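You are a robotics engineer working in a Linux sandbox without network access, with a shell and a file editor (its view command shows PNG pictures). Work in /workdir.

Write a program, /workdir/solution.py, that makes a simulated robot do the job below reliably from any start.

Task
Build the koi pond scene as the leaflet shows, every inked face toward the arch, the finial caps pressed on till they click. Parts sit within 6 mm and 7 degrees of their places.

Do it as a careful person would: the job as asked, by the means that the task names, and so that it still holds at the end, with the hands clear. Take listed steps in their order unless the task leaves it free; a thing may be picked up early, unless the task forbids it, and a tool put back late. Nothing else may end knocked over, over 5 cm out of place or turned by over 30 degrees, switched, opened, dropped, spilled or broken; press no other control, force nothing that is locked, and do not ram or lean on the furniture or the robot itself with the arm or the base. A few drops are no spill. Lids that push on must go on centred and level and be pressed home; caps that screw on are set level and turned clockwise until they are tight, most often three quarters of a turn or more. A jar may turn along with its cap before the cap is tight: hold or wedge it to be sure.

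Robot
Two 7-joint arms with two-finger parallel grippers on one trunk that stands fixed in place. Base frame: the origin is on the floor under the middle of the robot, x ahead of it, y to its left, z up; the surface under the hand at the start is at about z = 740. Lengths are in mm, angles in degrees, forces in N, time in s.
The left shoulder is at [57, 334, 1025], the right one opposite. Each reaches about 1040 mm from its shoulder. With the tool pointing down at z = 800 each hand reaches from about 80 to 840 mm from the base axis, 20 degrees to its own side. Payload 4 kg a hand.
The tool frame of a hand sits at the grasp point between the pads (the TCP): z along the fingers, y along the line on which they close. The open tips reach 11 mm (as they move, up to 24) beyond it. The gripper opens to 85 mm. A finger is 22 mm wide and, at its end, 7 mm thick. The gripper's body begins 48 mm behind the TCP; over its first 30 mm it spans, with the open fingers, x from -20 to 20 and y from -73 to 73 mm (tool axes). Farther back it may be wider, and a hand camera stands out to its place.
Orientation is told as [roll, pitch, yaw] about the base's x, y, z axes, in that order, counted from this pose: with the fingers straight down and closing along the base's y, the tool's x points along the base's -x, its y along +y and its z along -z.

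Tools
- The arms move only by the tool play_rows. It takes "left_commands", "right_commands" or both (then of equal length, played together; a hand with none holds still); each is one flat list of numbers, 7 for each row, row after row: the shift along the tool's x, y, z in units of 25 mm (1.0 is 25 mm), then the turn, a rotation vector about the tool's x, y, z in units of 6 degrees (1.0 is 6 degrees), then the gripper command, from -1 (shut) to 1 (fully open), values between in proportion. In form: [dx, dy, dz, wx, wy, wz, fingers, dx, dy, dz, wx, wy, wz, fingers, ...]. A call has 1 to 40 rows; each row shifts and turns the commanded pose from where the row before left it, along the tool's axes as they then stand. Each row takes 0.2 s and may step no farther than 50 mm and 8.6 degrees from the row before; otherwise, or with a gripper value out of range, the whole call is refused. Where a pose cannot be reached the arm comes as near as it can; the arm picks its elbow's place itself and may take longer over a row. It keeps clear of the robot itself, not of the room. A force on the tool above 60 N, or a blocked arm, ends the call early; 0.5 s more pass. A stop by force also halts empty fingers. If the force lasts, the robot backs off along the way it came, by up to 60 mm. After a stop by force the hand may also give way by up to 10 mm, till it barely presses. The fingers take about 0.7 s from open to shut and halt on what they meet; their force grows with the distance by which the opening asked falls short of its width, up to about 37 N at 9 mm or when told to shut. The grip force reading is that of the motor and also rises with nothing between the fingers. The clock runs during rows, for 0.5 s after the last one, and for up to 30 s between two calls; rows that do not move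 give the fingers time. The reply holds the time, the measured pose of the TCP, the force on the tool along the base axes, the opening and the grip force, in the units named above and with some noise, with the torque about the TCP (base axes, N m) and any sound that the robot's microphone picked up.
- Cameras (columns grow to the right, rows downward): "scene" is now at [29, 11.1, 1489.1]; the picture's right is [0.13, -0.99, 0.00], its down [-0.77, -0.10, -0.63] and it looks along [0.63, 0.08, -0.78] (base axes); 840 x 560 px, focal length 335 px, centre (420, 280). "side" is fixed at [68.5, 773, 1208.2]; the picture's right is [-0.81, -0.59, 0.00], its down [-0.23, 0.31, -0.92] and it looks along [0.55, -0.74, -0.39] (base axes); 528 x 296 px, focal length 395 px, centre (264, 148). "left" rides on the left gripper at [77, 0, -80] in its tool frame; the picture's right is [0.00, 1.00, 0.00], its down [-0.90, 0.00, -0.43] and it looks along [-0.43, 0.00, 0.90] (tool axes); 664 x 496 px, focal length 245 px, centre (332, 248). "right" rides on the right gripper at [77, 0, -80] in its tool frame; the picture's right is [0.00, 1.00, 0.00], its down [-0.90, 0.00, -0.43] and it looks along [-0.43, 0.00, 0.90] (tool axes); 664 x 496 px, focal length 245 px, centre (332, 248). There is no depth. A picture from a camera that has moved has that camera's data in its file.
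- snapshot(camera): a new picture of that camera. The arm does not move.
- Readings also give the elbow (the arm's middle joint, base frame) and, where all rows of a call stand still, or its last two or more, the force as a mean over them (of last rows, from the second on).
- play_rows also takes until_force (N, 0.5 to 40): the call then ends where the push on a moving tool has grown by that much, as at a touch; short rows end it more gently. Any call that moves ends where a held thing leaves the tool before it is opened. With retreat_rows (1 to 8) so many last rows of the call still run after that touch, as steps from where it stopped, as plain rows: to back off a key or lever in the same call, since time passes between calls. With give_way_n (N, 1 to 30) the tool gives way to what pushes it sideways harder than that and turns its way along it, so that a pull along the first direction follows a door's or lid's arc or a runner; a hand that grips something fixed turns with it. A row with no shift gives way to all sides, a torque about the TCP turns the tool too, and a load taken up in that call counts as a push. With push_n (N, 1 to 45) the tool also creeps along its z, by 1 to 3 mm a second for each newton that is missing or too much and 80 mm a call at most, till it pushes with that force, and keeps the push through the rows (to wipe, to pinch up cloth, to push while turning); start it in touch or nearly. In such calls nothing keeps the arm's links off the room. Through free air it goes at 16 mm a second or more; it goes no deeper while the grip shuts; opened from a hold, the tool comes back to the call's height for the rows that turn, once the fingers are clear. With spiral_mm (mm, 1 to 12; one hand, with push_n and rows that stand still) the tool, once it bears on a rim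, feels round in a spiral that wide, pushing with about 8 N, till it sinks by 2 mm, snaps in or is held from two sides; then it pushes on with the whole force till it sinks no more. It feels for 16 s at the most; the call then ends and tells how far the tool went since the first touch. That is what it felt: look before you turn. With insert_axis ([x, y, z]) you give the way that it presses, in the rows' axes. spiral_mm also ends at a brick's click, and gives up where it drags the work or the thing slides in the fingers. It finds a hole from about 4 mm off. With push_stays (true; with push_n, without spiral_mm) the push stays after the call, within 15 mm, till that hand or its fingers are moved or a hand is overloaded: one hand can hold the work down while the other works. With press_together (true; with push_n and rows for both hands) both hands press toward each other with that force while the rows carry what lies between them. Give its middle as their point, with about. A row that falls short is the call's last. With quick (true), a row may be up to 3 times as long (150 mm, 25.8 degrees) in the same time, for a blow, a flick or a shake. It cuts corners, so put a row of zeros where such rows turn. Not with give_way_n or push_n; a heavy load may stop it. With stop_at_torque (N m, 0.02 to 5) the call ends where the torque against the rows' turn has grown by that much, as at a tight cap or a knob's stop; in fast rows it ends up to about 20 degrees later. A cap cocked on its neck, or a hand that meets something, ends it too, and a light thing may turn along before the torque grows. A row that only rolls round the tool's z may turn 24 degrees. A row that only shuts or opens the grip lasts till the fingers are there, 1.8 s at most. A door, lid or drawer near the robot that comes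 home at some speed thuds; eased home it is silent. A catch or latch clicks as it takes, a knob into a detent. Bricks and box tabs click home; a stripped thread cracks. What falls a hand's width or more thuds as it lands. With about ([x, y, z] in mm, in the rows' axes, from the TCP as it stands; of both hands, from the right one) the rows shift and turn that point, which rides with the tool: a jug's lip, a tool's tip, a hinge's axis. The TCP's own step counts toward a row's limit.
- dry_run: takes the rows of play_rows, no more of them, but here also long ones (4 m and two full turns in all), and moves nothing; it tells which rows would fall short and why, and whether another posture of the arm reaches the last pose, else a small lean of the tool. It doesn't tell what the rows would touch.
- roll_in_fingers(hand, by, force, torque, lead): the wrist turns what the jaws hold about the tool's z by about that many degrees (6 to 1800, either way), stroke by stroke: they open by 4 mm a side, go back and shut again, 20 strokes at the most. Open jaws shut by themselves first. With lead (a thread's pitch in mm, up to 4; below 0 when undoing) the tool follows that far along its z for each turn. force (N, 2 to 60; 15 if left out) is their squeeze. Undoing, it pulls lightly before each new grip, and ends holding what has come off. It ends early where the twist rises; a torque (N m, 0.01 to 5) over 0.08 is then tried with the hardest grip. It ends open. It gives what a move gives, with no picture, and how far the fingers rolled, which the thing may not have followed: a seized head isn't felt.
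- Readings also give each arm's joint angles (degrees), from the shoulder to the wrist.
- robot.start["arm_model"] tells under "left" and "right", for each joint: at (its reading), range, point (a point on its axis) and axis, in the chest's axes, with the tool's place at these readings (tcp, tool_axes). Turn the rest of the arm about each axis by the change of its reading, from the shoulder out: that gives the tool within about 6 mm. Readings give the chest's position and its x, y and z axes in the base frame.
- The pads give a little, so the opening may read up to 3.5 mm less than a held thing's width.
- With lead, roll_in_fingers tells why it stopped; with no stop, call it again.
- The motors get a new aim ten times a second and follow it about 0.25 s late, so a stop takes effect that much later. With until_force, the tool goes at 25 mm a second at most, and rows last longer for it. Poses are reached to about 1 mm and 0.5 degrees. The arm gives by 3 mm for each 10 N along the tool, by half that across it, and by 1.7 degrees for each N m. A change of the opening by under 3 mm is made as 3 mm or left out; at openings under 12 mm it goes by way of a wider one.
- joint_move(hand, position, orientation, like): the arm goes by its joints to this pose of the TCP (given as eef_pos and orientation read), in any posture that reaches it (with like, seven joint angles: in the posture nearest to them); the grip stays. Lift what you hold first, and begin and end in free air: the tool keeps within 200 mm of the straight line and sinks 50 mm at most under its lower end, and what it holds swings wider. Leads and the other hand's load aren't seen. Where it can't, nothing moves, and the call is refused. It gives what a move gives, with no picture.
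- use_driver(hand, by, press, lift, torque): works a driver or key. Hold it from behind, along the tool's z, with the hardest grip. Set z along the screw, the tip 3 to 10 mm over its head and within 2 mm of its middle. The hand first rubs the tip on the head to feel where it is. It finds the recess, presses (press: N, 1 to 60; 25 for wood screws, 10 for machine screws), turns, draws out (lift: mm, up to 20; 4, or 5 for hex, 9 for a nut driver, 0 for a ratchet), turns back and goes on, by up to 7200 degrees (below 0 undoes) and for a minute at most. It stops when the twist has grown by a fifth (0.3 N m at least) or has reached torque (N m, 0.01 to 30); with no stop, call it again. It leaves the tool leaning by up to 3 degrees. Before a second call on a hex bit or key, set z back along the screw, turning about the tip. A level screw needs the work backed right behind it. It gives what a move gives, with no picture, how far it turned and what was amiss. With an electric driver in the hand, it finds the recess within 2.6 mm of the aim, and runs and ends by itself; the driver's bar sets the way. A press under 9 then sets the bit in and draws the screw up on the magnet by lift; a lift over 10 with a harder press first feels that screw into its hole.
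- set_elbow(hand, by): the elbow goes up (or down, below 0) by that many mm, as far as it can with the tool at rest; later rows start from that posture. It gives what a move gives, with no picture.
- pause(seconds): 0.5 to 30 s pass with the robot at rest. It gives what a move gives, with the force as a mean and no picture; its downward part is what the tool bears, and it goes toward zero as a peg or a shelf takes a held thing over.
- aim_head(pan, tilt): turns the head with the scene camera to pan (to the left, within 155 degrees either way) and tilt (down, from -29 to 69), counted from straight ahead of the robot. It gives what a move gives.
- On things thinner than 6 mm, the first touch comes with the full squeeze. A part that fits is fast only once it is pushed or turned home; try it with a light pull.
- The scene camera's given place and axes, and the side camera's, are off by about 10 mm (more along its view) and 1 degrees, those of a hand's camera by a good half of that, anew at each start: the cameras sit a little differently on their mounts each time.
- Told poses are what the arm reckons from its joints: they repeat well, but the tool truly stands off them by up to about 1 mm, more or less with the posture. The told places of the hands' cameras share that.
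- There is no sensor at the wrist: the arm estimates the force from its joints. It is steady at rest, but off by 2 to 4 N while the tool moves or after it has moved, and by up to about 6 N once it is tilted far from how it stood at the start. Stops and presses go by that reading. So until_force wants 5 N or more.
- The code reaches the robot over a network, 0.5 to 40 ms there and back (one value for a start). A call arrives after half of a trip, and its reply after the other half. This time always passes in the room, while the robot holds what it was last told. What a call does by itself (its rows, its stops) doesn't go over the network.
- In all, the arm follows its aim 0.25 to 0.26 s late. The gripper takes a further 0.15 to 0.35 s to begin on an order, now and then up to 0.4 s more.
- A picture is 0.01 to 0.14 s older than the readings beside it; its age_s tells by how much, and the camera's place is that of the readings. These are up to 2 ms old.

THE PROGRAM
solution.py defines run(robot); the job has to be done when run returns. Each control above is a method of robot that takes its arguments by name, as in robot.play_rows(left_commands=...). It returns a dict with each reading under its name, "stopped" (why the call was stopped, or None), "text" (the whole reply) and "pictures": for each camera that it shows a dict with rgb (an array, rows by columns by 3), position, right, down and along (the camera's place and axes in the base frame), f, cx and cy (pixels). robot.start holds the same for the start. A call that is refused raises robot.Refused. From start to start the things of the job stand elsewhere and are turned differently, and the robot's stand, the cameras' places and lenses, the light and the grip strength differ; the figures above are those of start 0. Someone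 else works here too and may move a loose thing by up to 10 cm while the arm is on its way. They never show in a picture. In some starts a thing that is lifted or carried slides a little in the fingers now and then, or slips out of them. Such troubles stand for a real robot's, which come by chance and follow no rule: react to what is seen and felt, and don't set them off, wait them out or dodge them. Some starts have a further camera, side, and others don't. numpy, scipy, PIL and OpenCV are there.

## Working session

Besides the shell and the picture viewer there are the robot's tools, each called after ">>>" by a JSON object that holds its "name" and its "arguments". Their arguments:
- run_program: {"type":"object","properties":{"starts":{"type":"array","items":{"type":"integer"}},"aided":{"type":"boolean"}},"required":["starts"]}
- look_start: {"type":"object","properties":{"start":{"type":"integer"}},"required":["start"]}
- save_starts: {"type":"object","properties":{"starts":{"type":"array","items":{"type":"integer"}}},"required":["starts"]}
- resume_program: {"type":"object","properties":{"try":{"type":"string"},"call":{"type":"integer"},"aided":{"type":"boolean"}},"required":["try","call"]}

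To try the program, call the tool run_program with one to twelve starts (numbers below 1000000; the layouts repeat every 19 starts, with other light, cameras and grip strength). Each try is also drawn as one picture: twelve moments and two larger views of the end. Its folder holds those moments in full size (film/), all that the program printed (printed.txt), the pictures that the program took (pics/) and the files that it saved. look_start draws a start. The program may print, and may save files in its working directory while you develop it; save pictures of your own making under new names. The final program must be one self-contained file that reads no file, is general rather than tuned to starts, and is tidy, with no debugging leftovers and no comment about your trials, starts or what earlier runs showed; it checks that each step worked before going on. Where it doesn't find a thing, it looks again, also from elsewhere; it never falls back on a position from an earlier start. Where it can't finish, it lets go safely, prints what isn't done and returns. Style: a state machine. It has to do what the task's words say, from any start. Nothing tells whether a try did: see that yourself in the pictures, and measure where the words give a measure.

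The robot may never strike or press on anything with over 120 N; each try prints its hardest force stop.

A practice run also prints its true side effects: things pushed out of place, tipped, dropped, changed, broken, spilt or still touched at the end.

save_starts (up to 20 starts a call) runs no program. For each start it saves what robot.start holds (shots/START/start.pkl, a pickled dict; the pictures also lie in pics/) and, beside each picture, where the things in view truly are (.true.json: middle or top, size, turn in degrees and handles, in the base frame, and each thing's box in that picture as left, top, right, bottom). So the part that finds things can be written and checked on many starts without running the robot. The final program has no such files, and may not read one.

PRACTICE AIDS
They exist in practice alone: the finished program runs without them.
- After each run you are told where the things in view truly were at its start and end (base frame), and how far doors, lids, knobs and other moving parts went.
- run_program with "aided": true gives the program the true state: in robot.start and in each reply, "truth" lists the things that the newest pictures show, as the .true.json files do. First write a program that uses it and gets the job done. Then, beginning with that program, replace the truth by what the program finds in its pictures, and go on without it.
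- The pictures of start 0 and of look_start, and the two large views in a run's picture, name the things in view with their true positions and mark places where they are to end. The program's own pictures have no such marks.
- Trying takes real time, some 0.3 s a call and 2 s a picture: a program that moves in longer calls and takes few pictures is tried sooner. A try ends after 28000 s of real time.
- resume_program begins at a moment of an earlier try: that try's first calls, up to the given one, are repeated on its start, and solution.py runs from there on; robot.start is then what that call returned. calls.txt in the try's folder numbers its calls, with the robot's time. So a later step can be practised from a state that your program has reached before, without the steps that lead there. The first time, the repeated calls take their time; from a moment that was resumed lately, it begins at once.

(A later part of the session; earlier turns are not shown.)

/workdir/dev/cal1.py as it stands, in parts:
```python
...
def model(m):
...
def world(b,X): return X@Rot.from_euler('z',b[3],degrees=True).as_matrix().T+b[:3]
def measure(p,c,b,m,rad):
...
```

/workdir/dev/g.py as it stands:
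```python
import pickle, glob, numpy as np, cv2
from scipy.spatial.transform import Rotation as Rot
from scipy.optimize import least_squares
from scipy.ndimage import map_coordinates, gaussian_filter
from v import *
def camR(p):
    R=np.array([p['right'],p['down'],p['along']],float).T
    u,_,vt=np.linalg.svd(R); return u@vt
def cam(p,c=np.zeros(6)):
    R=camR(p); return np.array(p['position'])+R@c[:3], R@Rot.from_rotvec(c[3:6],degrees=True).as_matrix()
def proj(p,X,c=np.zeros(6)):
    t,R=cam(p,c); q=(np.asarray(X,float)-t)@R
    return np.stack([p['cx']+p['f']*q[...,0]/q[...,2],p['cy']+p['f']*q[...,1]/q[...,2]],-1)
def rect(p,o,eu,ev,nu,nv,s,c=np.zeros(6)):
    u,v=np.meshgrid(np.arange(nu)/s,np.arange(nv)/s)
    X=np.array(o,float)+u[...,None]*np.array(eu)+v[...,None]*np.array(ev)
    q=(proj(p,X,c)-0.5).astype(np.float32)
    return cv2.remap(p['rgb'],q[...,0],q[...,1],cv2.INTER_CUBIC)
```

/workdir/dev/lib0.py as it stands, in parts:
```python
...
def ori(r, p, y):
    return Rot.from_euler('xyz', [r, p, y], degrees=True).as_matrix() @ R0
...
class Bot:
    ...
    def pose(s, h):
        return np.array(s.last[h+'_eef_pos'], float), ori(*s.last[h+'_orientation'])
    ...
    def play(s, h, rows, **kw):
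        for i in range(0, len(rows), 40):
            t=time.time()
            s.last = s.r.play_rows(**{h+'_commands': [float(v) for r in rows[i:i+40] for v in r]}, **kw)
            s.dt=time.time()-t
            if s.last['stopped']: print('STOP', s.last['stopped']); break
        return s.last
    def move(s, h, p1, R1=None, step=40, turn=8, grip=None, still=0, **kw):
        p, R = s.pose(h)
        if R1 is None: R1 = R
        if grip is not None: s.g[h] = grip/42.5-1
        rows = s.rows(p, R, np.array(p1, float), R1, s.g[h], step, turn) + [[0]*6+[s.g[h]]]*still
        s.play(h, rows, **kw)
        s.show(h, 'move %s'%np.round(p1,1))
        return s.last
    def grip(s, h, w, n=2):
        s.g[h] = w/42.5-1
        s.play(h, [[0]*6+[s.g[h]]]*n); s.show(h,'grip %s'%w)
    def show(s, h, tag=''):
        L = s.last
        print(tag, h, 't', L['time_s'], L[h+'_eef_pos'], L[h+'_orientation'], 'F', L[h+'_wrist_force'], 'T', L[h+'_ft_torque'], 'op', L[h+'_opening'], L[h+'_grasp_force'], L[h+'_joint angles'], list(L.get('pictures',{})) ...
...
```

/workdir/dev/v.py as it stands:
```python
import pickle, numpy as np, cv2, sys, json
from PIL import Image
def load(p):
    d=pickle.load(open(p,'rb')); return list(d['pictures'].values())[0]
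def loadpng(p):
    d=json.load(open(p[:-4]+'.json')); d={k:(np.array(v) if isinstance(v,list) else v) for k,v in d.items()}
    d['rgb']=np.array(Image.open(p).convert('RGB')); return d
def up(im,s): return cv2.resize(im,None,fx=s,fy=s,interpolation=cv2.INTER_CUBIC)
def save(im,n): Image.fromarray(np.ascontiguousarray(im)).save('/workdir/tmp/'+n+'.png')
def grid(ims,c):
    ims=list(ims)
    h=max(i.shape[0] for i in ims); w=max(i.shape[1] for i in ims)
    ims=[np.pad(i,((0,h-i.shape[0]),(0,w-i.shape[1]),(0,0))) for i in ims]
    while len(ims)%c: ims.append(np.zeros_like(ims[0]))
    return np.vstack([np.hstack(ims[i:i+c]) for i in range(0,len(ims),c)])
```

```bash
cd /workdir; cat >> dev/lib0.py <<'EOF'
    def look(s, cam, name):
        r=s.r.snapshot(camera=cam)
        r['state']={a:c for a,c in s.last.items() if a not in('pictures','truth','text')}
        pickle.dump(r,open('%s_%s_%02d.pkl'%(name,cam,s.n),'wb')); s.n+=1
        return r
    def step(s, h, d, w=(0,0,0), n=1, still=0, **kw):
        p,R=s.pose(h)
        rows=[list(R.T@np.array(d,float)/n/25)+list(R.T@np.array(w,float)/n/6)+[s.g[h]]]*n+[[0]*6+[s.g[h]]]*still
        s.play(h,rows,**kw); s.show(h,'step %s %s'%(d,w)); return s.last
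def flat(side, phi):
    return Rot.from_euler('x',-side*phi,degrees=True).as_matrix()@ori(0,0,90*side)
EOF
cat > dev/e3.py <<'EOF'
def run(robot):
    b = Bot(robot)
    R=flat(1,45); z=R[:,2]
    p,R0_=b.pose('left')
    tip=np.array([640,355+71,766+50.]); tcp=tip-24*z
    rows=b.rows(p,R0_,tcp-60*z+[0,0,40],R,0)
    r=robot.dry_run(left_commands=[float(v) for x in rows for v in x]); print(r)
    r=robot.dry_run(left_commands=[-20,0,0,0,0,0,1]); print(r)
    b.move('left',tcp-60*z+[0,0,40],R,grip=25)
    b.move('left',tcp-40*z,R,still=1)
    b.look('left','pre')
    b.move('left',tcp,R,step=15,still=1,until_force=10)
    b.look('left','pre')
    b.grip('left',0,1); print(b.last['text'])
    b.look('left','held')
    b.step('left',[0,0,20],n=5)
    b.step('left',[0,0,130],n=6)
    b.move('left',tcp+[0,-255,150],R,still=1)
    b.move('right',[480,30,900],ori(0,-50,20),still=1)
    b.look('right','obs'); b.look('left','held')
    b.move('left',tcp+[14,-255,20],R,still=1)
    b.move('right',[540,20,880],ori(0,-30,25),still=1)
    b.look('right','obs'); b.look('left','held')
    for d in ([.3,0,0],[.3,0,0],[-.3,0,0],[-.3,0,0],[0,.5,0],[0,0,0],[0,0,-3],[0,0,3]):
        b.step('left',d); b.look('left','small')
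    b.move('right',[450,-100,950],ori(0,0,0))
    b.move('left',tcp+[-100,0,150],R)
    R=flat(-1,0); z=R[:,2]
    tip=np.array([625,-65,766+60.]); tcp=tip-24*z
    b.move('right',tcp-80*z,R,grip=25,still=1)
    b.move('right',tcp,R,step=15,still=1,until_force=10)
    b.look('right','pre')
    b.grip('right',0,1)
    b.look('right','held')
    b.step('right',[0,0,20],n=5)
    b.step('right',[0,0,100],n=6)
    b.move('right',[560,-50,950],R,still=1)
    b.look('right','held')
    b.move('left',[420,170,1000],ori(0,-40,-30),still=1)
    b.look('left','gv')
    b.move('left',[470,60,950],ori(0,-60,-40),still=1)
    b.look('left','gv')
    b.move('right',[560,-50,950],ori(0,0,-40),still=1)
    b.look('left','gv')
    b.move('right',[560,-50,950],ori(0,0,-130),still=1)
    b.look('left','gv')
EOF
cat dev/lib0.py dev/e3.py > solution.py
```

```text
(no output)
```

>>> {"name": "run_program", "arguments": {"starts": [0], "aided": true}}

```text
start 0: the program ran to its end; ended at 55 s after 54 calls; force stops 0; side effects: pond deep is still touched; pond koi white is still touched; picture: runs/004_start0/film.png
truly, at the start (base frame, mm): sky panel middle [700.0, 355.0, 822.0], turned -90.0 degrees; reed cutout middle [700.0, -75.0, 813.0], turned -90.0 degrees; reed cutout middle [700.0, -235.0, 813.0], turned -90.0 degrees; wave panel middle [640.0, 355.0, 794.0], turned -90.0 degrees; koi cutout middle [625.0, -235.0, 801.0], turned -90.0 degrees; koi cutout middle [625.0, -65.0, 801.0], turned -90.0 degrees; wave panel middle [580.0, 355.0, 786.0], turned -90.0 degrees; koi cutout middle [625.0, -150.0, 792.0], turned -90.0 degrees; koi cutout middle [550.0, -235.0, 792.0], turned -90.0 degrees; wave panel middle [520.0, 355.0, 778.0], turned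 -90.0 degrees; lily cutout middle [550.0, -70.0, 782.0], turned -90.0 degrees; lily cutout middle [550.0, -150.0, 782.0], turned -90.0 degrees; pebble panel middle [460.0, 355.0, 771.0], turned -90.0 degrees; arch post middle [700.0, -128.0, 829.0], turned -90.0 degrees; arch post middle [700.0, -182.0, 829.0], turned -90.0 degrees; arch beam middle [468.0, 100.0, 757.0], turned -90.0 degrees
truly, at the end (base frame, mm): sky panel middle [700.0, 355.0, 822.0], turned -90.0 degrees; reed cutout middle [700.0, -75.0, 813.0], turned -90.0 degrees; reed cutout middle [700.0, -235.0, 813.0], turned -90.0 degrees; wave panel middle [516.0, 19.0, 874.0], turned -41.0 degrees; koi cutout middle [625.0, -235.0, 801.0], turned -90.0 degrees; koi cutout middle [560.0, -50.0, 900.0], turned -130.0 degrees; wave panel middle [580.0, 355.0, 786.0], turned -90.0 degrees; koi cutout middle [625.0, -150.0, 792.0], turned -90.0 degrees; koi cutout middle [550.0, -235.0, 792.0], turned -90.0 degrees; wave panel middle [520.0, 355.0, 778.0], turned -90.0 degrees; lily cutout middle [550.0, -70.0, 782.0], turned -90.0 degrees; lily cutout middle [550.0, -150.0, 782.0], turned -90.0 degrees; pebble panel middle [460.0, 355.0, 771.0], turned -90.0 degrees; arch post middle [700.0, -128.0, 829.0], turned -90.0 degrees; arch post middle [700.0, -182.0, 829.0], turned -90.0 degrees; arch beam middle [468.0, 100.0, 757.0], turned -90.0 degrees
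F [-0.4, -1.6, 0.7] T [0.16, -0.09, 0.38] op 2.6 32.0 [-27.6, 64.7, -44.8, 70.3, -6.7, 56.6, 97.3] [] dt 1.3
step [0, 0, 3] (0, 0, 0) left t 25.6 [654.7, 188.7, 853.2] [-0.3, 45.2, 90.0] F [-0.5, -1.4, 0.5] T [0.23, -0.13, 0.14] op 2.6 31.9 [-27.6, 64.4, -44.8, 70.3, -6.7, 56.8, 97.1] [] dt 1.0
move [ 450 -100  950] right t 27.1 [450.3, -99.6, 950.5] [0.4, 0.0, 0.1] F [-1.1, 0.2, -0.5] T [-0.14, -0.14, 0.04] op 85.1 0.1 [-3.4, 35.0, -54.2, 92.2, 29.8, 68.1, 123.0] [] dt 2.3
move [540. 443. 983.] left t 29.4 [539.4, 443.1, 984.2] [0.1, 45.1, 90.0] F [-0.6, -1.2, -0.1] T [0.06, 0.02, 0.35] op 2.6 32.3 [-56.1, 53.1, -48.2, 67.5, -6.0, 86.7, 108.1] [] dt 3.5
move [625. -65. 930.] right t 32.5 [625.5, -65.2, 928.9] [-0.2, -0.3, -89.9] F [-0.7, -0.5, 0.4] T [-0.04, -0.15, -0.12] op 24.8 0.1 [15.4, 51.5, -25.6, 51.5, 20.2, 80.8, 54.6] [] dt 4.9
move [625. -65. 850.] right t 36.3 [624.9, -65.2, 850.4] [0.2, 0.2, -89.9] F [-0.2, 0.2, -0.2] T [-0.03, 0.07, -0.07] op 24.8 0.1 [14.6, 54.9, -24.6, 59.9, 21.3, 69.0, 52.9] [] dt 6.2
grip 0 right t 37.5 [624.9, -65.2, 850.6] [0.2, 0.2, -89.9] F [-0.1, 0.2, 0.1] T [-0.03, 0.07, -0.07] op 2.6 32.1 [14.6, 54.9, -24.6, 59.8, 21.3, 69.0, 52.9] [] dt 1.9
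step [0, 0, 20] (0, 0, 0) right t 39.0 [625.3, -65.4, 870.8] [0.2, 0.2, -89.9] F [0.2, 0.8, -1.2] T [-0.15, -0.09, 0.02] op 2.6 31.9 [14.6, 53.7, -24.9, 58.3, 20.8, 71.6, 53.4] [] dt 4.3
step [0, 0, 100] (0, 0, 0) right t 40.7 [625.0, -65.3, 971.3] [0.2, 0.2, -89.8] F [0.3, -0.8, -1.0] T [-0.11, -0.02, -0.06] op 2.6 32.0 [15.9, 49.7, -25.4, 47.1, 19.1, 86.0, 55.9] [] dt 4.3
move [560 -50 950] right t 41.8 [560.4, -49.8, 949.0] [-0.1, 0.1, -90.5] F [-0.5, 0.0, -0.5] T [-0.04, -0.02, -0.01] op 2.6 32.0 [15.8, 43.2, -27.7, 65.2, 19.0, 75.9, 48.0] [] dt 2.8
move [ 420  170 1000] left t 46.2 [419.3, 169.9, 1001.2] [-0.4, -39.9, -29.9] F [0.1, 0.0, -0.4] T [-0.05, 0.19, 0.19] op 2.6 31.6 [-82.4, 14.2, -109.2, 134.8, 40.8, 12.6, 150.5] [] dt 12.6
move [470  60 950] left t 49.7 [472.6, 59.9, 950.2] [0.0, -59.6, -39.9] F [-0.9, -0.9, 0.9] T [-0.09, 0.16, 0.49] op 2.6 32.3 [25.6, 22.5, 0.6, 144.8, 17.6, -47.5, 175.4] [] dt 10.4
move [560 -50 950] right t 51.9 [560.2, -49.8, 950.3] [-0.2, -0.1, -40.1] F [-0.3, 0.5, -0.1] T [-0.29, -0.12, -0.26] op 2.6 32.4 [11.5, 45.6, -38.6, 64.7, 27.2, 78.3, 93.1] [] dt 6.3
move [560 -50 950] right t 55.0 [560.3, -50.1, 950.2] [0.0, 0.1, -129.7] F [-0.4, -0.6, -0.2] T [0.01, -0.21, 0.04] op 2.6 32.3 [20.5, 41.4, -17.4, 65.6, 11.8, 74.5, 13.3] [] dt 9.6
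```

```bash
cd /workdir; grep -v "^left_\|^right_\|^chest\|^head" runs/004_start0/printed.txt | cut -c1-900 | head -32; cd dev; python3 -c "
from g import *
f=sorted(glob.glob('../runs/004_start0/*.pkl'),key=lambda s:s[-6:])
print([x.split('/')[-1] for x in f])
I=[load(x)['rgb'][::-1,::-1] for x in f]
save(grid([I[i] for i in (0,1,2,3,5,6,15,16,17,18,19,20)],3),'a')
"
```

```text
{'stopped': None, 'text': 'every row is in reach', 'every row is in reach': '', 'truth': [{'name': 'sky panel', 'centre': [700.0, 355.0, 822.0], 'size': [172.0, 3.0, 139.0], 'yaw': -90.0, 'tilt': 0, 'foot_top_z': [752.0, 892.0]}, {'name': 'reed cutout', 'centre': [700.0, -75.0, 813.0], 'size': [35.0, 3.0, 122.0], 'yaw': -90.0, 'tilt': 0, 'foot_top_z': [752.0, 874.0]}, {'name': 'reed cutout', 'centre': [700.0, -235.0, 813.0], 'size': [35.0, 3.0, 122.0], 'yaw': -90.0, 'tilt': 0, 'foot_top_z': [752.0, 874.0]}, {'name': 'wave panel', 'centre': [640.0, 355.0, 794.0], 'size': [172.0, 3.0, 84.0], 'yaw': -90.0, 'tilt': 0, 'foot_top_z': [752.0, 836.0]}, {'name': 'koi cutout', 'centre': [625.0, -235.0, 801.0], 'size': [58.0, 3.0, 96.0], 'yaw': -90.0, 'tilt': 0, 'foot_top_z': [752.0, 849.0]}, {'name': 'koi cutout', 'centre': [625.0, -65.0, 801.0], 'size': [58.0, 3.0, 96.0], 'yaw': -90.0, 'tilt': 0,
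{'stopped': None, 'text': 'left hand would fall short: row 1 (row 1: joint 6 at its end (1 is at the shoulder); short by 285.0 mm and 0.0 degrees; no clear posture reaches the last pose from here)', 'left hand would fall short': 'row 1 (row 1: joint 6 at its end (1 is at the shoulder); short by 285.0 mm and 0.0 degrees; no clear posture reaches the last pose from here)', 'truth': [{'name': 'sky panel', 'centre': [700.0, 355.0, 822.0], 'size': [172.0, 3.0, 139.0], 'yaw': -90.0, 'tilt': 0, 'foot_top_z': [752.0, 892.0]}, {'name': 'reed cutout', 'centre': [700.0, -75.0, 813.0], 'size': [35.0, 3.0, 122.0], 'yaw': -90.0, 'tilt': 0, 'foot_top_z': [752.0, 874.0]}, {'name': 'reed cutout', 'centre': [700.0, -235.0, 813.0], 'size': [35.0, 3.0, 122.0], 'yaw': -90.0, 'tilt': 0, 'foot_top_z': [752.0, 874.0]}, {'name': 'wave panel', 'centre': [640.0, 355.0, 794.0], 'size': [172.0, 3.0, 84.0], 'yaw': -9
move [640.  485.4 915.4] left t 3.2 [640.7, 484.6, 915.4] [0.3, 45.4, 90.4] F [-0.7, -1.1, 0.9] T [0.19, 0.05, 0.21] op 24.4 0.1 [-42.8, 70.6, -42.3, 35.0, -2.8, 98.7, 109.1] [] dt 2.5
move [640.  471.3 861.3] left t 4.3 [639.2, 472.0, 860.7] [-0.2, 45.0, 89.8] F [-1.1, -1.1, 0.4] T [0.03, -0.17, 0.19] op 24.4 0.0 [-43.7, 72.4, -41.7, 42.4, -1.8, 90.4, 111.9] [] dt 1.1
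move [640. 443. 833.] left t 6.7 [640.0, 443.4, 833.3] [-0.2, 44.9, 89.9] F [0.1, 0.1, 0.3] T [-0.1, -0.01, 0.04] op 24.4 0.0 [-43.2, 72.6, -41.6, 48.7, -1.9, 83.6, 111.8] [] dt 2.4
grip 0 left t 7.8 [640.2, 443.4, 833.4] [-0.2, 44.4, 90.0] F [0.7, -0.7, 0.8] T [-0.01, -0.03, 0.21] op 3.3 32.4 [-43.2, 72.3, -41.5, 49.1, -1.7, 83.1, 111.6] [] dt 2.7
time_s: 7.8
left joints allow a turn about the tool's z of: [80.0, -310.0]
step [0, 0, 20] (0, 0, 0) left t 9.3 [640.2, 443.3, 853.1] [-0.1, 44.4, 89.9] F [-0.6, -1.4, 0.3] T [0.17, -0.08, 0.11] op 2.6 32.1 [-43.0, 70.8, -41.8, 48.5, -2.1, 84.9, 110.7] [] dt 3.8
step [0, 0, 130] (0, 0, 0) left t 11.1 [640.1, 443.8, 983.6] [-0.1, 44.4, 89.9] F [-1.1, -1.0, 0.1] T [0.26, -0.09, 0.29] op 2.6 32.2 [-41.3, 63.1, -43.3, 39.2, -5.2, 98.3, 103.7] [] dt 3.7
move [640. 188. 983.] left t 13.2 [639.4, 188.1, 983.9] [0.1, 45.3, 89.9] F [-0.2, -0.4, -1.2] T [-0.03, -0.07, 0.09] op 2.6 32.1 [-28.7, 53.2, -47.6, 67.0, -9.7, 68.2, 90.1] [] dt 5.2
move [480  30 900] right t 16.1 [479.3, 30.3, 900.6] [-0.3, -50.0, 20.2] F [0.0, -1.8, -0.5] T [-0.07, -0.17, -0.1] op 85.1 0.2 [29.1, 36.4, -35.7, 124.5, 117.9, 50.1, 41.7] [] dt 6.8
move [654. 188. 853.] left t 17.6 [653.7, 188.3, 852.3] [-0.2, 45.2, 90.0] F [-1.1, -2.0, 0.6] T [0.09, -0.1, 0.26] op 2.6 32.2 [-27.7, 64.4, -44.8, 70.6, -6.7, 56.6, 97.1] [] dt 2.6
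move [540  20 880] right t 19.6 [539.4, 20.3, 879.3] [0.2, -30.2, 25.0] F [-0.7, 0.1, -1.1] T [-0.33, -0.13, -0.25] op 85.1 0.0 [15.5, 39.0, -37.2, 103.3, 71.1, 31.4, 105.6] [] dt 3.5
step [0.3, 0, 0] (0, 0, 0) left t 20.4 [654.8, 188.5, 852.3] [-0.2, 45.2, 90.0] F [-0.5, -1.6, 0.4] T [0.15, -0.08, 0.17] op 2.6 31.9 [-27.6, 64.5, -44.8, 70.2, -6.7, 56.8, 97.1] [] dt 1.3
step [0.3, 0, 0] (0, 0, 0) left t 21.1 [654.7, 188.5, 852.4] [-0.2, 45.2, 90.0] F [-0.5, -1.5, 0.4] T [0.14, -0.08, 0.18] op 2.6 32.4 [-27.6, 64.5, -44.8, 70.3, -6.7, 56.8, 97.1] [] dt 1.3
step [-0.3, 0, 0] (0, 0, 0) left t 21.9 [654.8, 188.5, 852.5] [-0.2, 45.2, 90.0] F [-0.5, -1.5, 0.4] T [0.14, -0.09, 0.17] op 2.6 32.3 [-27.6, 64.5, -44.8, 70.3, -6.7, 56.8, 97.1] [] dt 1.0
step [-0.3, 0, 0] (0, 0, 0) left t 22.6 [654.8, 188.5, 852.4] [-0.2, 45.2, 90.0] F [-0.5, -1.6, 0.4] T [0.15, -0.07, 0.17] op 2.6 32.5 [-27.6, 64.5, -44.8, 70.3, -6.7, 56.8, 97.1] [] dt 1.0
step [0, 0.5, 0] (0, 0, 0) left t 23.3 [654.8, 188.5, 852.4] [-0.2, 45.2, 90.0] F [-0.6, -1.5, 0.4] T [0.13, -0.09, 0.17] op 2.6 32.4 [-27.6, 64.5, -44.8, 70.3, -6.7, 56.8, 97.1] [] dt 1.0
step [0, 0, 0] (0, 0, 0) left t 24.1 [654.8, 188.5, 852.4] [-0.2, 45.2, 90.0] F [-0.5, -1.5, 0.3] T [0.13, -0.08, 0.18] op 2.6 32.3 [-27.6, 64.5, -44.8, 70.3, -6.7, 56.8, 97.1] [] dt 1.2
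step [0, 0, -3] (0, 0, 0) left t 24.8 [654.6, 188.5, 850.1] [-0.2, 45.2, 90.0] F [-0.4, -1.6, 0.7] T [0.16, -0.09, 0.38] op 2.6 32.0 [-27.6, 64.7, -44.8, 70.3, -6.7, 56.6, 97.3] [] dt 1.3
step [0, 0, 3] (0, 0, 0) left t 25.6 [654.7, 188.7, 853.2] [-0.3, 45.2, 90.0] F [-0.5, -1.4, 0.5] T [0.23, -0.13, 0.14] op 2.6 31.9 [-27.6, 64.4, -44.8, 70.3, -6.7, 56.8, 97.1] [] dt 1.0
move [ 450 -100  950] right t 27.1 [450.3, -99.6, 950.5] [0.4, 0.0, 0.1] F [-1.1, 0.2, -0.5] T [-0.14, -0.14, 0.04] op 85.1 0.1 [-3.4, 35.0, -54.2, 92.2, 29.8, 68.1, 123.0] [] dt 2.3
move [540. 443. 983.] left t 29.4 [539.4, 443.1, 984.2] [0.1, 45.1, 90.0] F [-0.6, -1.2, -0.1] T [0.06, 0.02, 0.35] op 2.6 32.3 [-56.1, 53.1, -48.2, 67.5, -6.0, 86.7, 108.1] [] dt 3.5
move [625. -65. 930.] right t 32.5 [625.5, -65.2, 928.9] [-0.2, -0.3, -89.9] F [-0.7, -0.5, 0.4] T [-0.04, -0.15, -0.12] op 24.8 0.1 [15.4, 51.5, -25.6, 51.5, 20.2, 80.8, 54.6] [] dt 4.9
move [625. -65. 850.] right t 36.3 [624.9, -65.2, 850.4] [0.2, 0.2, -89.9] F [-0.2, 0.2, -0.2] T [-0.03, 0.07, -0.07] op 24.8 0.1 [14.6, 54.9, -24.6, 59.9, 21.3, 69.0, 52.9] [] dt 6.2
grip 0 right t 37.5 [624.9, -65.2, 850.6] [0.2, 0.2, -89.9] F [-0.1, 0.2, 0.1] T [-0.03, 0.07, -0.07] op 2.6 32.1 [14.6, 54.9, -24.6, 59.8, 21.3, 69.0, 52.9] [] dt 1.9
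step [0, 0, 20] (0, 0, 0) right t 39.0 [625.3, -65.4, 870.8] [0.2, 0.2, -89.9] F [0.2, 0.8, -1.2] T [-0.15, -0.09, 0.02] op 2.6 31.9 [14.6, 53.7, -24.9, 58.3, 20.8, 71.6, 53.4] [] dt 4.3
step [0, 0, 100] (0, 0, 0) right t 40.7 [625.0, -65.3, 971.3] [0.2, 0.2, -89.8] F [0.3, -0.8, -1.0] T [-0.11, -0.02, -0.06] op 2.6 32.0 [15.9, 49.7, -25.4, 47.1, 19.1, 86.0, 55.9] [] dt 4.3
move [560 -50 950] right t 41.8 [560.4, -49.8, 949.0] [-0.1, 0.1, -90.5] F [-0.5, 0.0, -0.5] T [-0.04, -0.02, -0.01] op 2.6 32.0 [15.8, 43.2, -27.7, 65.2, 19.0, 75.9, 48.0] [] dt 2.8
move [ 420  170 1000] left t 46.2 [419.3, 169.9, 1001.2] [-0.4, -39.9, -29.9] F [0.1, 0.0, -0.4] T [-0.05, 0.19, 0.19] op 2.6 31.6 [-82.4, 14.2, -109.2, 134.8, 40.8, 12.6, 150.5] [] dt 12.6
move [470  60 950] left t 49.7 [472.6, 59.9, 950.2] [0.0, -59.6, -39.9] F [-0.9, -0.9, 0.9] T [-0.09, 0.16, 0.49] op 2.6 32.3 [25.6, 22.5, 0.6, 144.8, 17.6, -47.5, 175.4] [] dt 10.4
['pre_left_00.pkl', 'pre_left_01.pkl', 'held_left_02.pkl', 'obs_right_03.pkl', 'held_left_04.pkl', 'obs_right_05.pkl', 'held_left_06.pkl', 'small_left_07.pkl', 'small_left_08.pkl', 'small_left_09.pkl', 'small_left_10.pkl', 'small_left_11.pkl', 'small_left_12.pkl', 'small_left_13.pkl', 'small_left_14.pkl', 'pre_right_15.pkl', 'held_right_16.pkl', 'held_right_17.pkl', 'gv_left_18.pkl', 'gv_left_19.pkl', 'gv_left_20.pkl', 'gv_left_21.pkl']
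```

View /workdir/tmp/a.png

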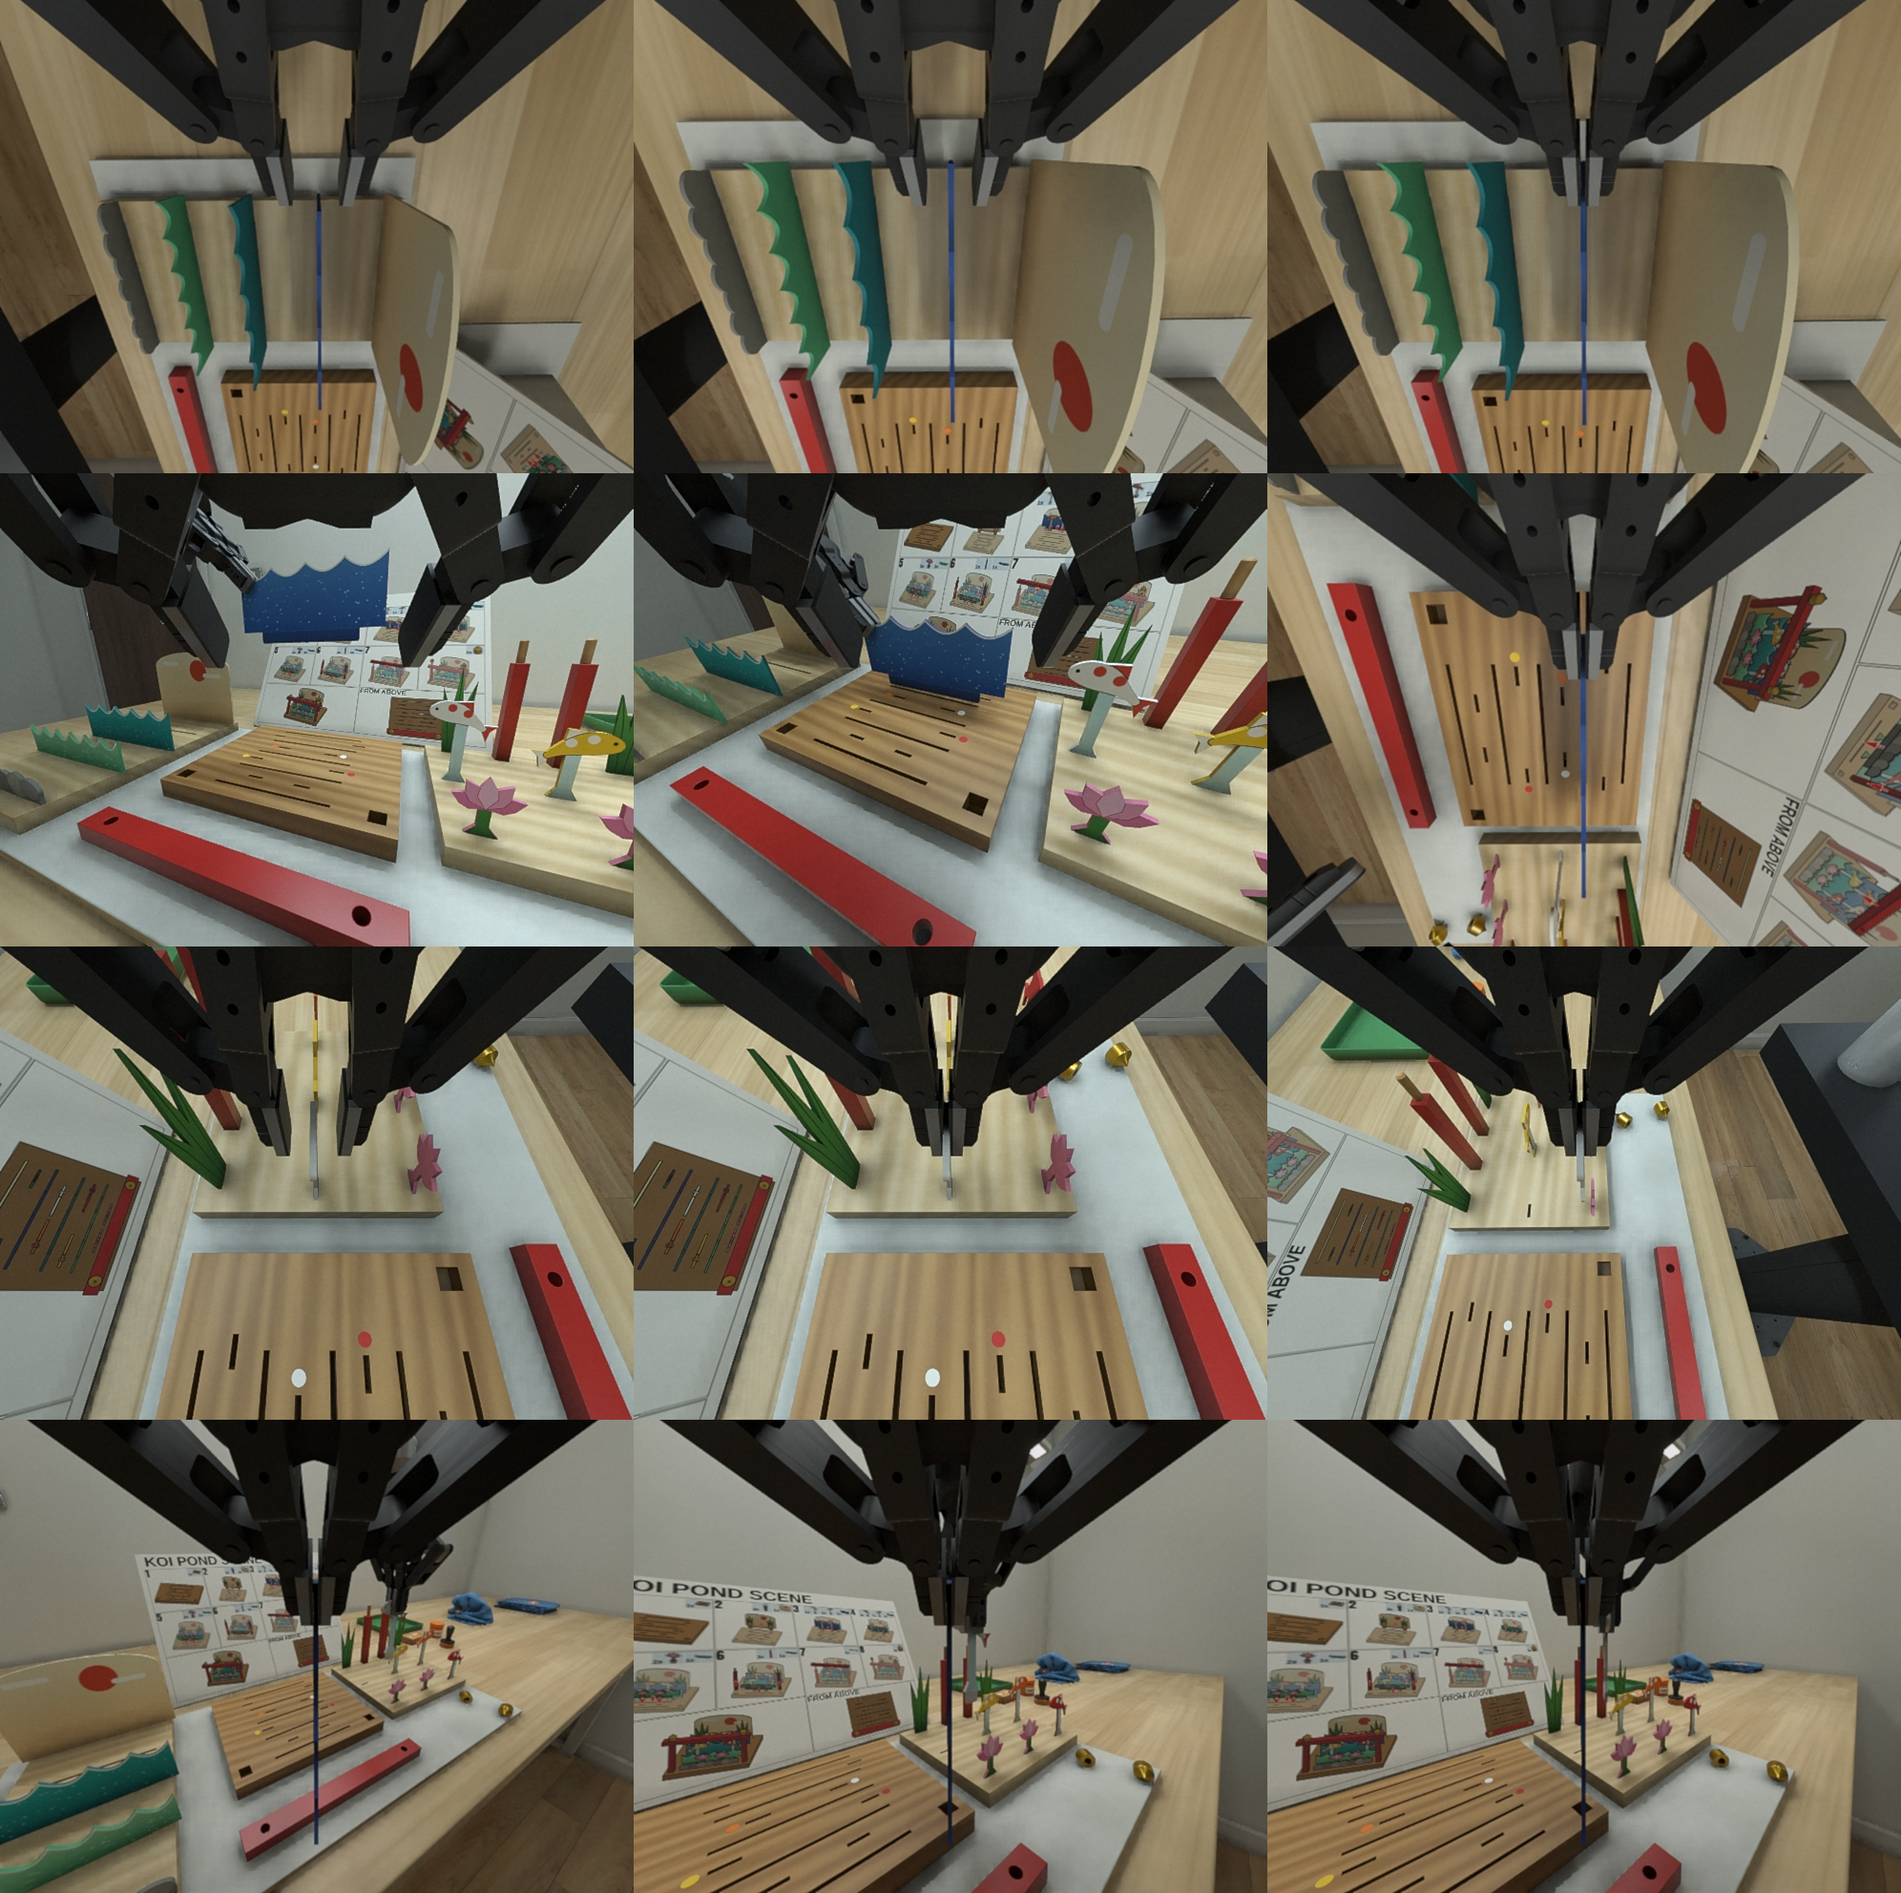

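```bash
cd /workdir/dev; cat > cal5.py <<'EOF'
from g import *
exec(open('cal1.py').read().split('c=np.zeros(6); b=')[0].split('# model params')[1])
np.set_printoptions(precision=2,suppress=True,linewidth=200)
m=np.array([19,121.2,17.2,3.7,60,32,50,26,99,-76,14.8,-94,94,115,-.45])
cl=np.array([-1.094,-0.193,0.087,0.157,0.241,0.119]); b=np.array([616,100,766.5,0])
cr=np.array([-3.048,1.82,1.188,-0.082,0.579,0.304])
def pnp(p,c0):
    c=c0.copy()
    for rad in (3,2,2,1.5,1.5,1.5):
        ok,qq,n,K=measure(p,c,b,m,rad); X=world(b,model(m)[0])
        f=lambda c:np.r_[(((proj(p,X,c)-qq)*n).sum(1)+m[-1]*(K==0))[ok]/.15,(c-c0)/[5,5,5,1,1,1]]
        c=least_squares(f,c,loss='cauchy').x
    return c,ok.sum(),np.median(abs(f(c)))*.15
L=lambda i: load(glob.glob('../runs/004_start0/*_%02d.pkl'%i)[0])
if __name__=='__main__':
  for i in range(6,15):
    p=L(i); c,n,e=pnp(p,cl); t,R=cam(p,c)
    if i==6: R6=R
    print(i,n,round(e,2),p['position'],t,t+R@[0,36,105],Rot.from_matrix(R@R6.T).as_rotvec(degrees=True))
  out=[]
  for i,z in ((3,983-81),(5,771)):
    p=L(i); c,n,e=pnp(p,cr); print(c,n,e)
    im=rect(p,[(640 if i==3 else 654.4)-1.5,200,z+75],[0,-1,0],[0,0,-1],1600,800,8,c).copy()
    for u in range(0,201,10):
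        for v in range(0,101,10): cv2.circle(im,(int(u*8),int(v*8)),2,(255,0,255),-1)
    out.append(im)
  save(grid(out,1),'a')
EOF
python3 cal5.py
```

```text
6 234 0.1 [653.8 189.9 962.4] [653.67 190.18 962.83] [654.04 188.37 851.85] [0. 0. 0.]
7 232 0.1 [654.6 189.9 962.2] [654.84 190.45 962.39] [655.08 188.56 851.41] [-0.04  0.06  0.  ]
8 232 0.09 [654.6 190.  962.3] [654.83 190.45 962.61] [655.09 188.63 851.63] [-0.01  0.05 -0.  ]
9 234 0.09 [654.6 190.  962.4] [654.87 190.29 962.72] [655.14 188.54 851.73] [ 0.03  0.05 -0.02]
10 230 0.09 [654.6 190.  962.3] [654.81 190.39 962.7 ] [655.11 188.59 851.72] [ 0.    0.03 -0.01]
11 228 0.1 [654.6 190.  962.3] [654.85 190.51 962.59] [655.1  188.66 851.61] [-0.02  0.06  0.  ]
12 232 0.09 [654.6 190.  962.3] [654.87 190.3  962.72] [655.14 188.54 851.73] [ 0.02  0.05 -0.02]
13 228 0.1 [654.9 190.3 959.9] [654.91 190.47 959.97] [655.07 188.62 848.99] [-0.02  0.1   0.01]
14 232 0.1 [654.5 190.3 962.9] [654.65 190.57 963.25] [655.03 188.78 852.26] [ 0.01 -0.01  0.  ]
[-2.29 -0.23  1.17 -0.39  0.42  0.29] 244 0.24618970168402887
[-3.19 -0.06  2.42 -0.51  0.63  0.26] 194 0.1269351087338655
```

View /workdir/tmp/a.png

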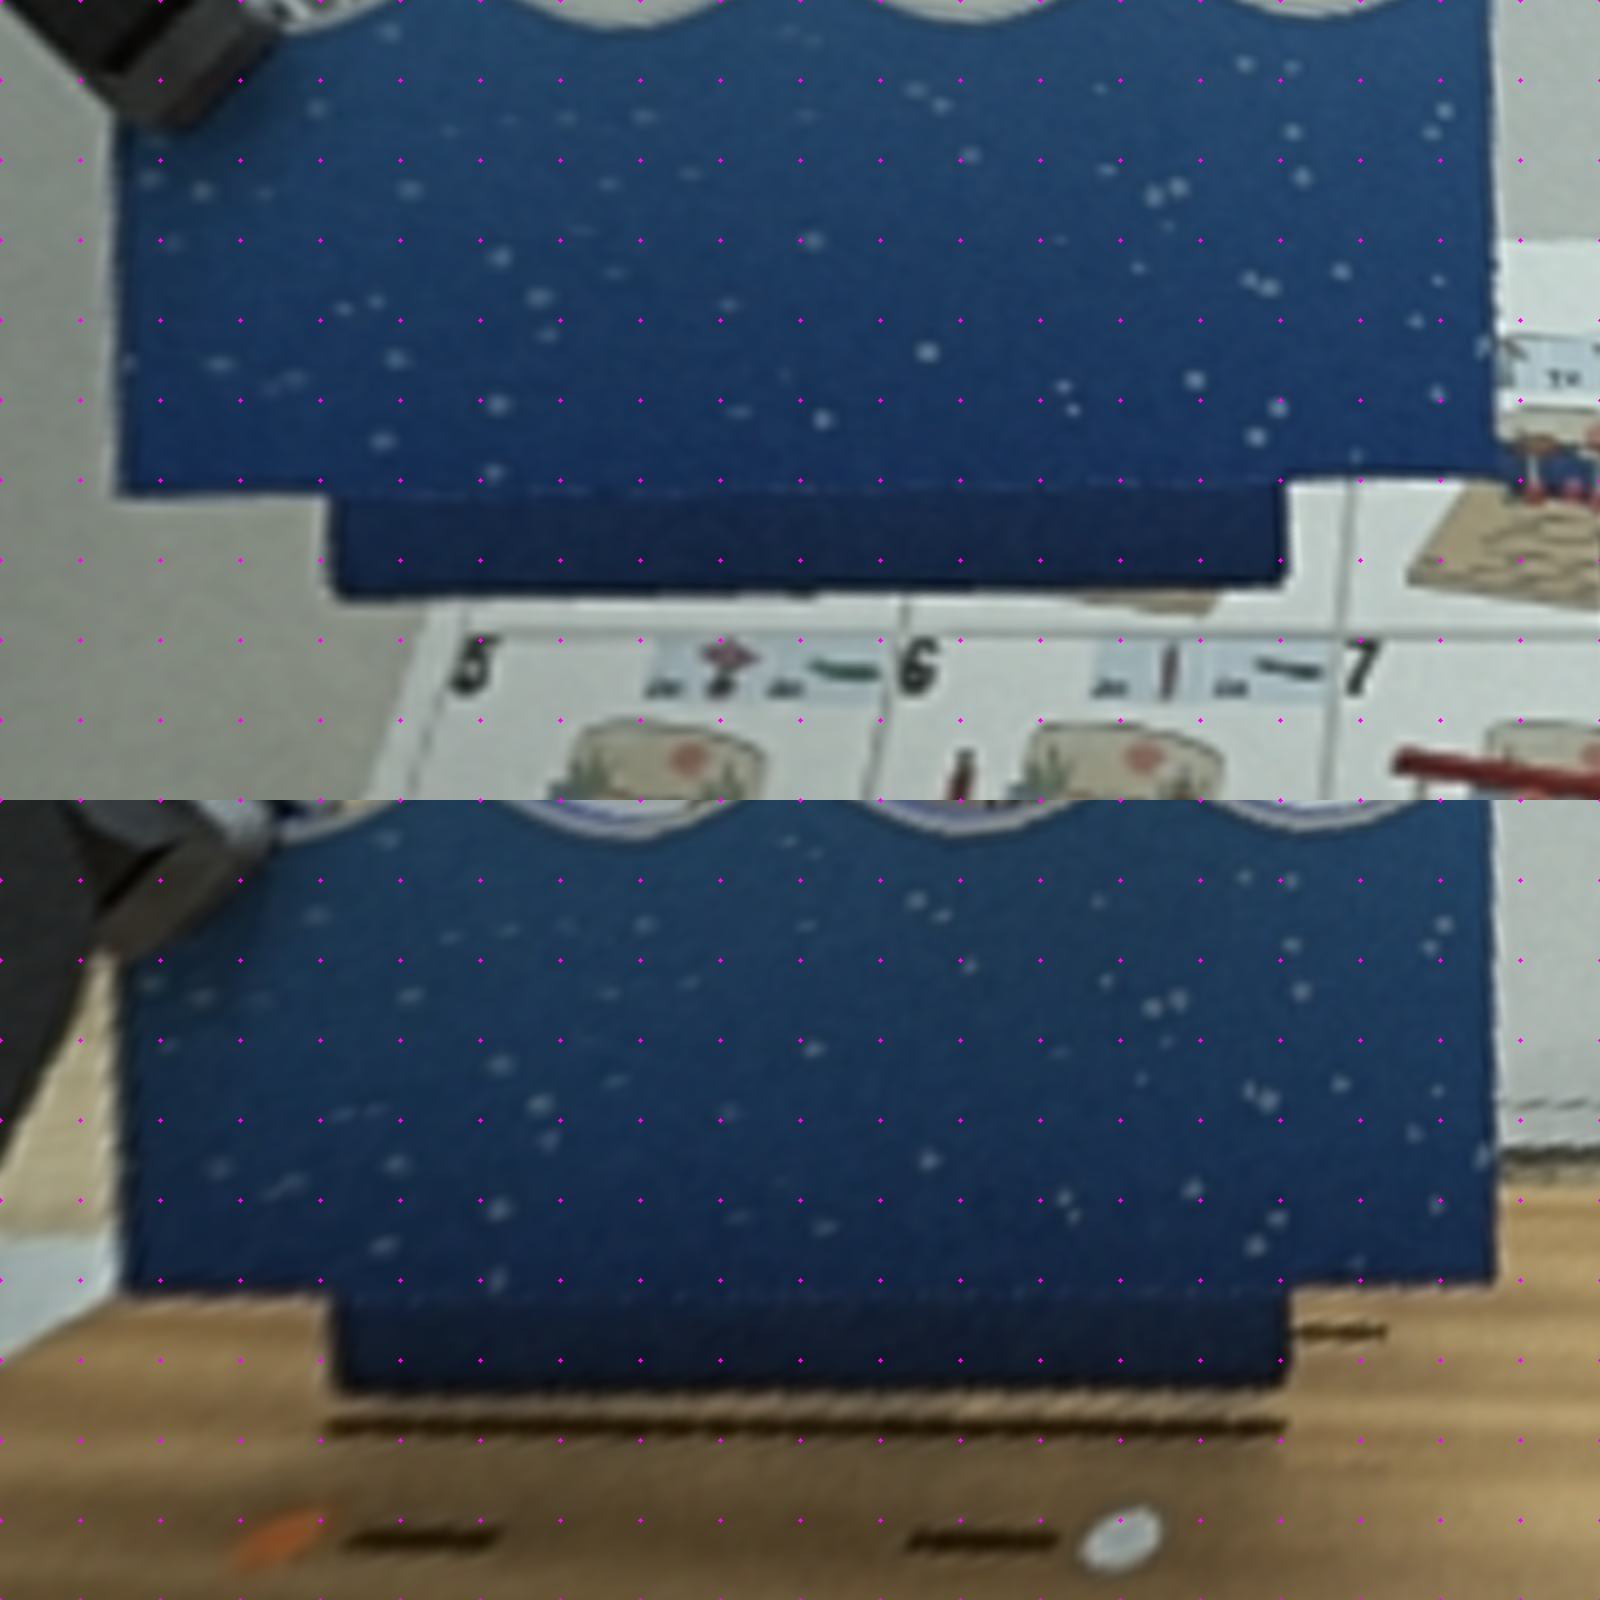

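```bash
cd /workdir; cat > dev/e4.py <<'EOF'
def run(robot):
    b = Bot(robot)
    h='left'; R=flat(1,45)
    b.move(h,[654,188,900],R)
    cmd=[np.array([654,188,900.])]
    def rep(tag):
        L=b.last; print('%-22s t %5.1f'%(tag,L['time_s']),'err',np.round(np.array(L[h+'_eef_pos'])-cmd[0],1),L[h+'_orientation'],L[h+'_wrist_force'],L[h+'_joint angles'])
    def path(ds,tag,**kw):
        _,R=b.pose(h)
        b.play(h,[list(R.T@np.array(d,float)/25)+[0,0,0,1] for d in ds],**kw); cmd[0]=cmd[0]+np.sum(ds,0); rep(tag)
    for i in range(3): b.last=robot.pause(seconds=1); rep('pause')
    for i in range(8): path([[.3,0,0]],'+.3x')
    for i in range(8): path([[-.3,0,0]],'-.3x')
    for d in ([1,0,0],[1,0,0],[-1,0,0],[-1,0,0],[0,1,0],[0,1,0],[0,-1,0],[0,-1,0],[2,0,0],[-2,0,0],[0,0,5],[0,0,-5],[0,0,10],[0,0,-10],[0,0,10],[0.5,0,-10],[0,0,10],[-.5,0,-10]):
        path([d],str(d))
    for k in range(3):
        path([[3,0,0],[-5,0,0],[3.3,0,0],[-2,0,0],[1,0,0],[-.3,0,0]],'wiggle')
        path([[0,3,0],[0,-3,0]],'y out and back')
    for i in range(3): b.last=robot.pause(seconds=2); rep('pause')
    path([[0,0,-1]]*10,'down slow'); path([[0,0,1]]*10,'up slow')
    path([[0,0,-2]]*5,'down uf',until_force=6); path([[0,0,2]]*5,'up')
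    path([[0,0,0]]*10,'zeros')
    b.move(h,[470,100,960],ori(0,-60,-40))
    b.move('right',[560,-50,950],ori(0,0,-40),grip=0,still=4)
    b.look('left','gv')
    b.move('right',[560,-50,950],ori(0,0,-130),still=1)
    b.look('left','gv')
    b.move('right',[560,-50,950],ori(0,0,-130),grip=14,still=5)
    b.look('left','gv')
    b.move('right',[560,-50,900],ori(0,0,-40),still=5)
    b.look('left','gv')
EOF
cat dev/lib0.py dev/e4.py > solution.py
```

```text
(no output)
```

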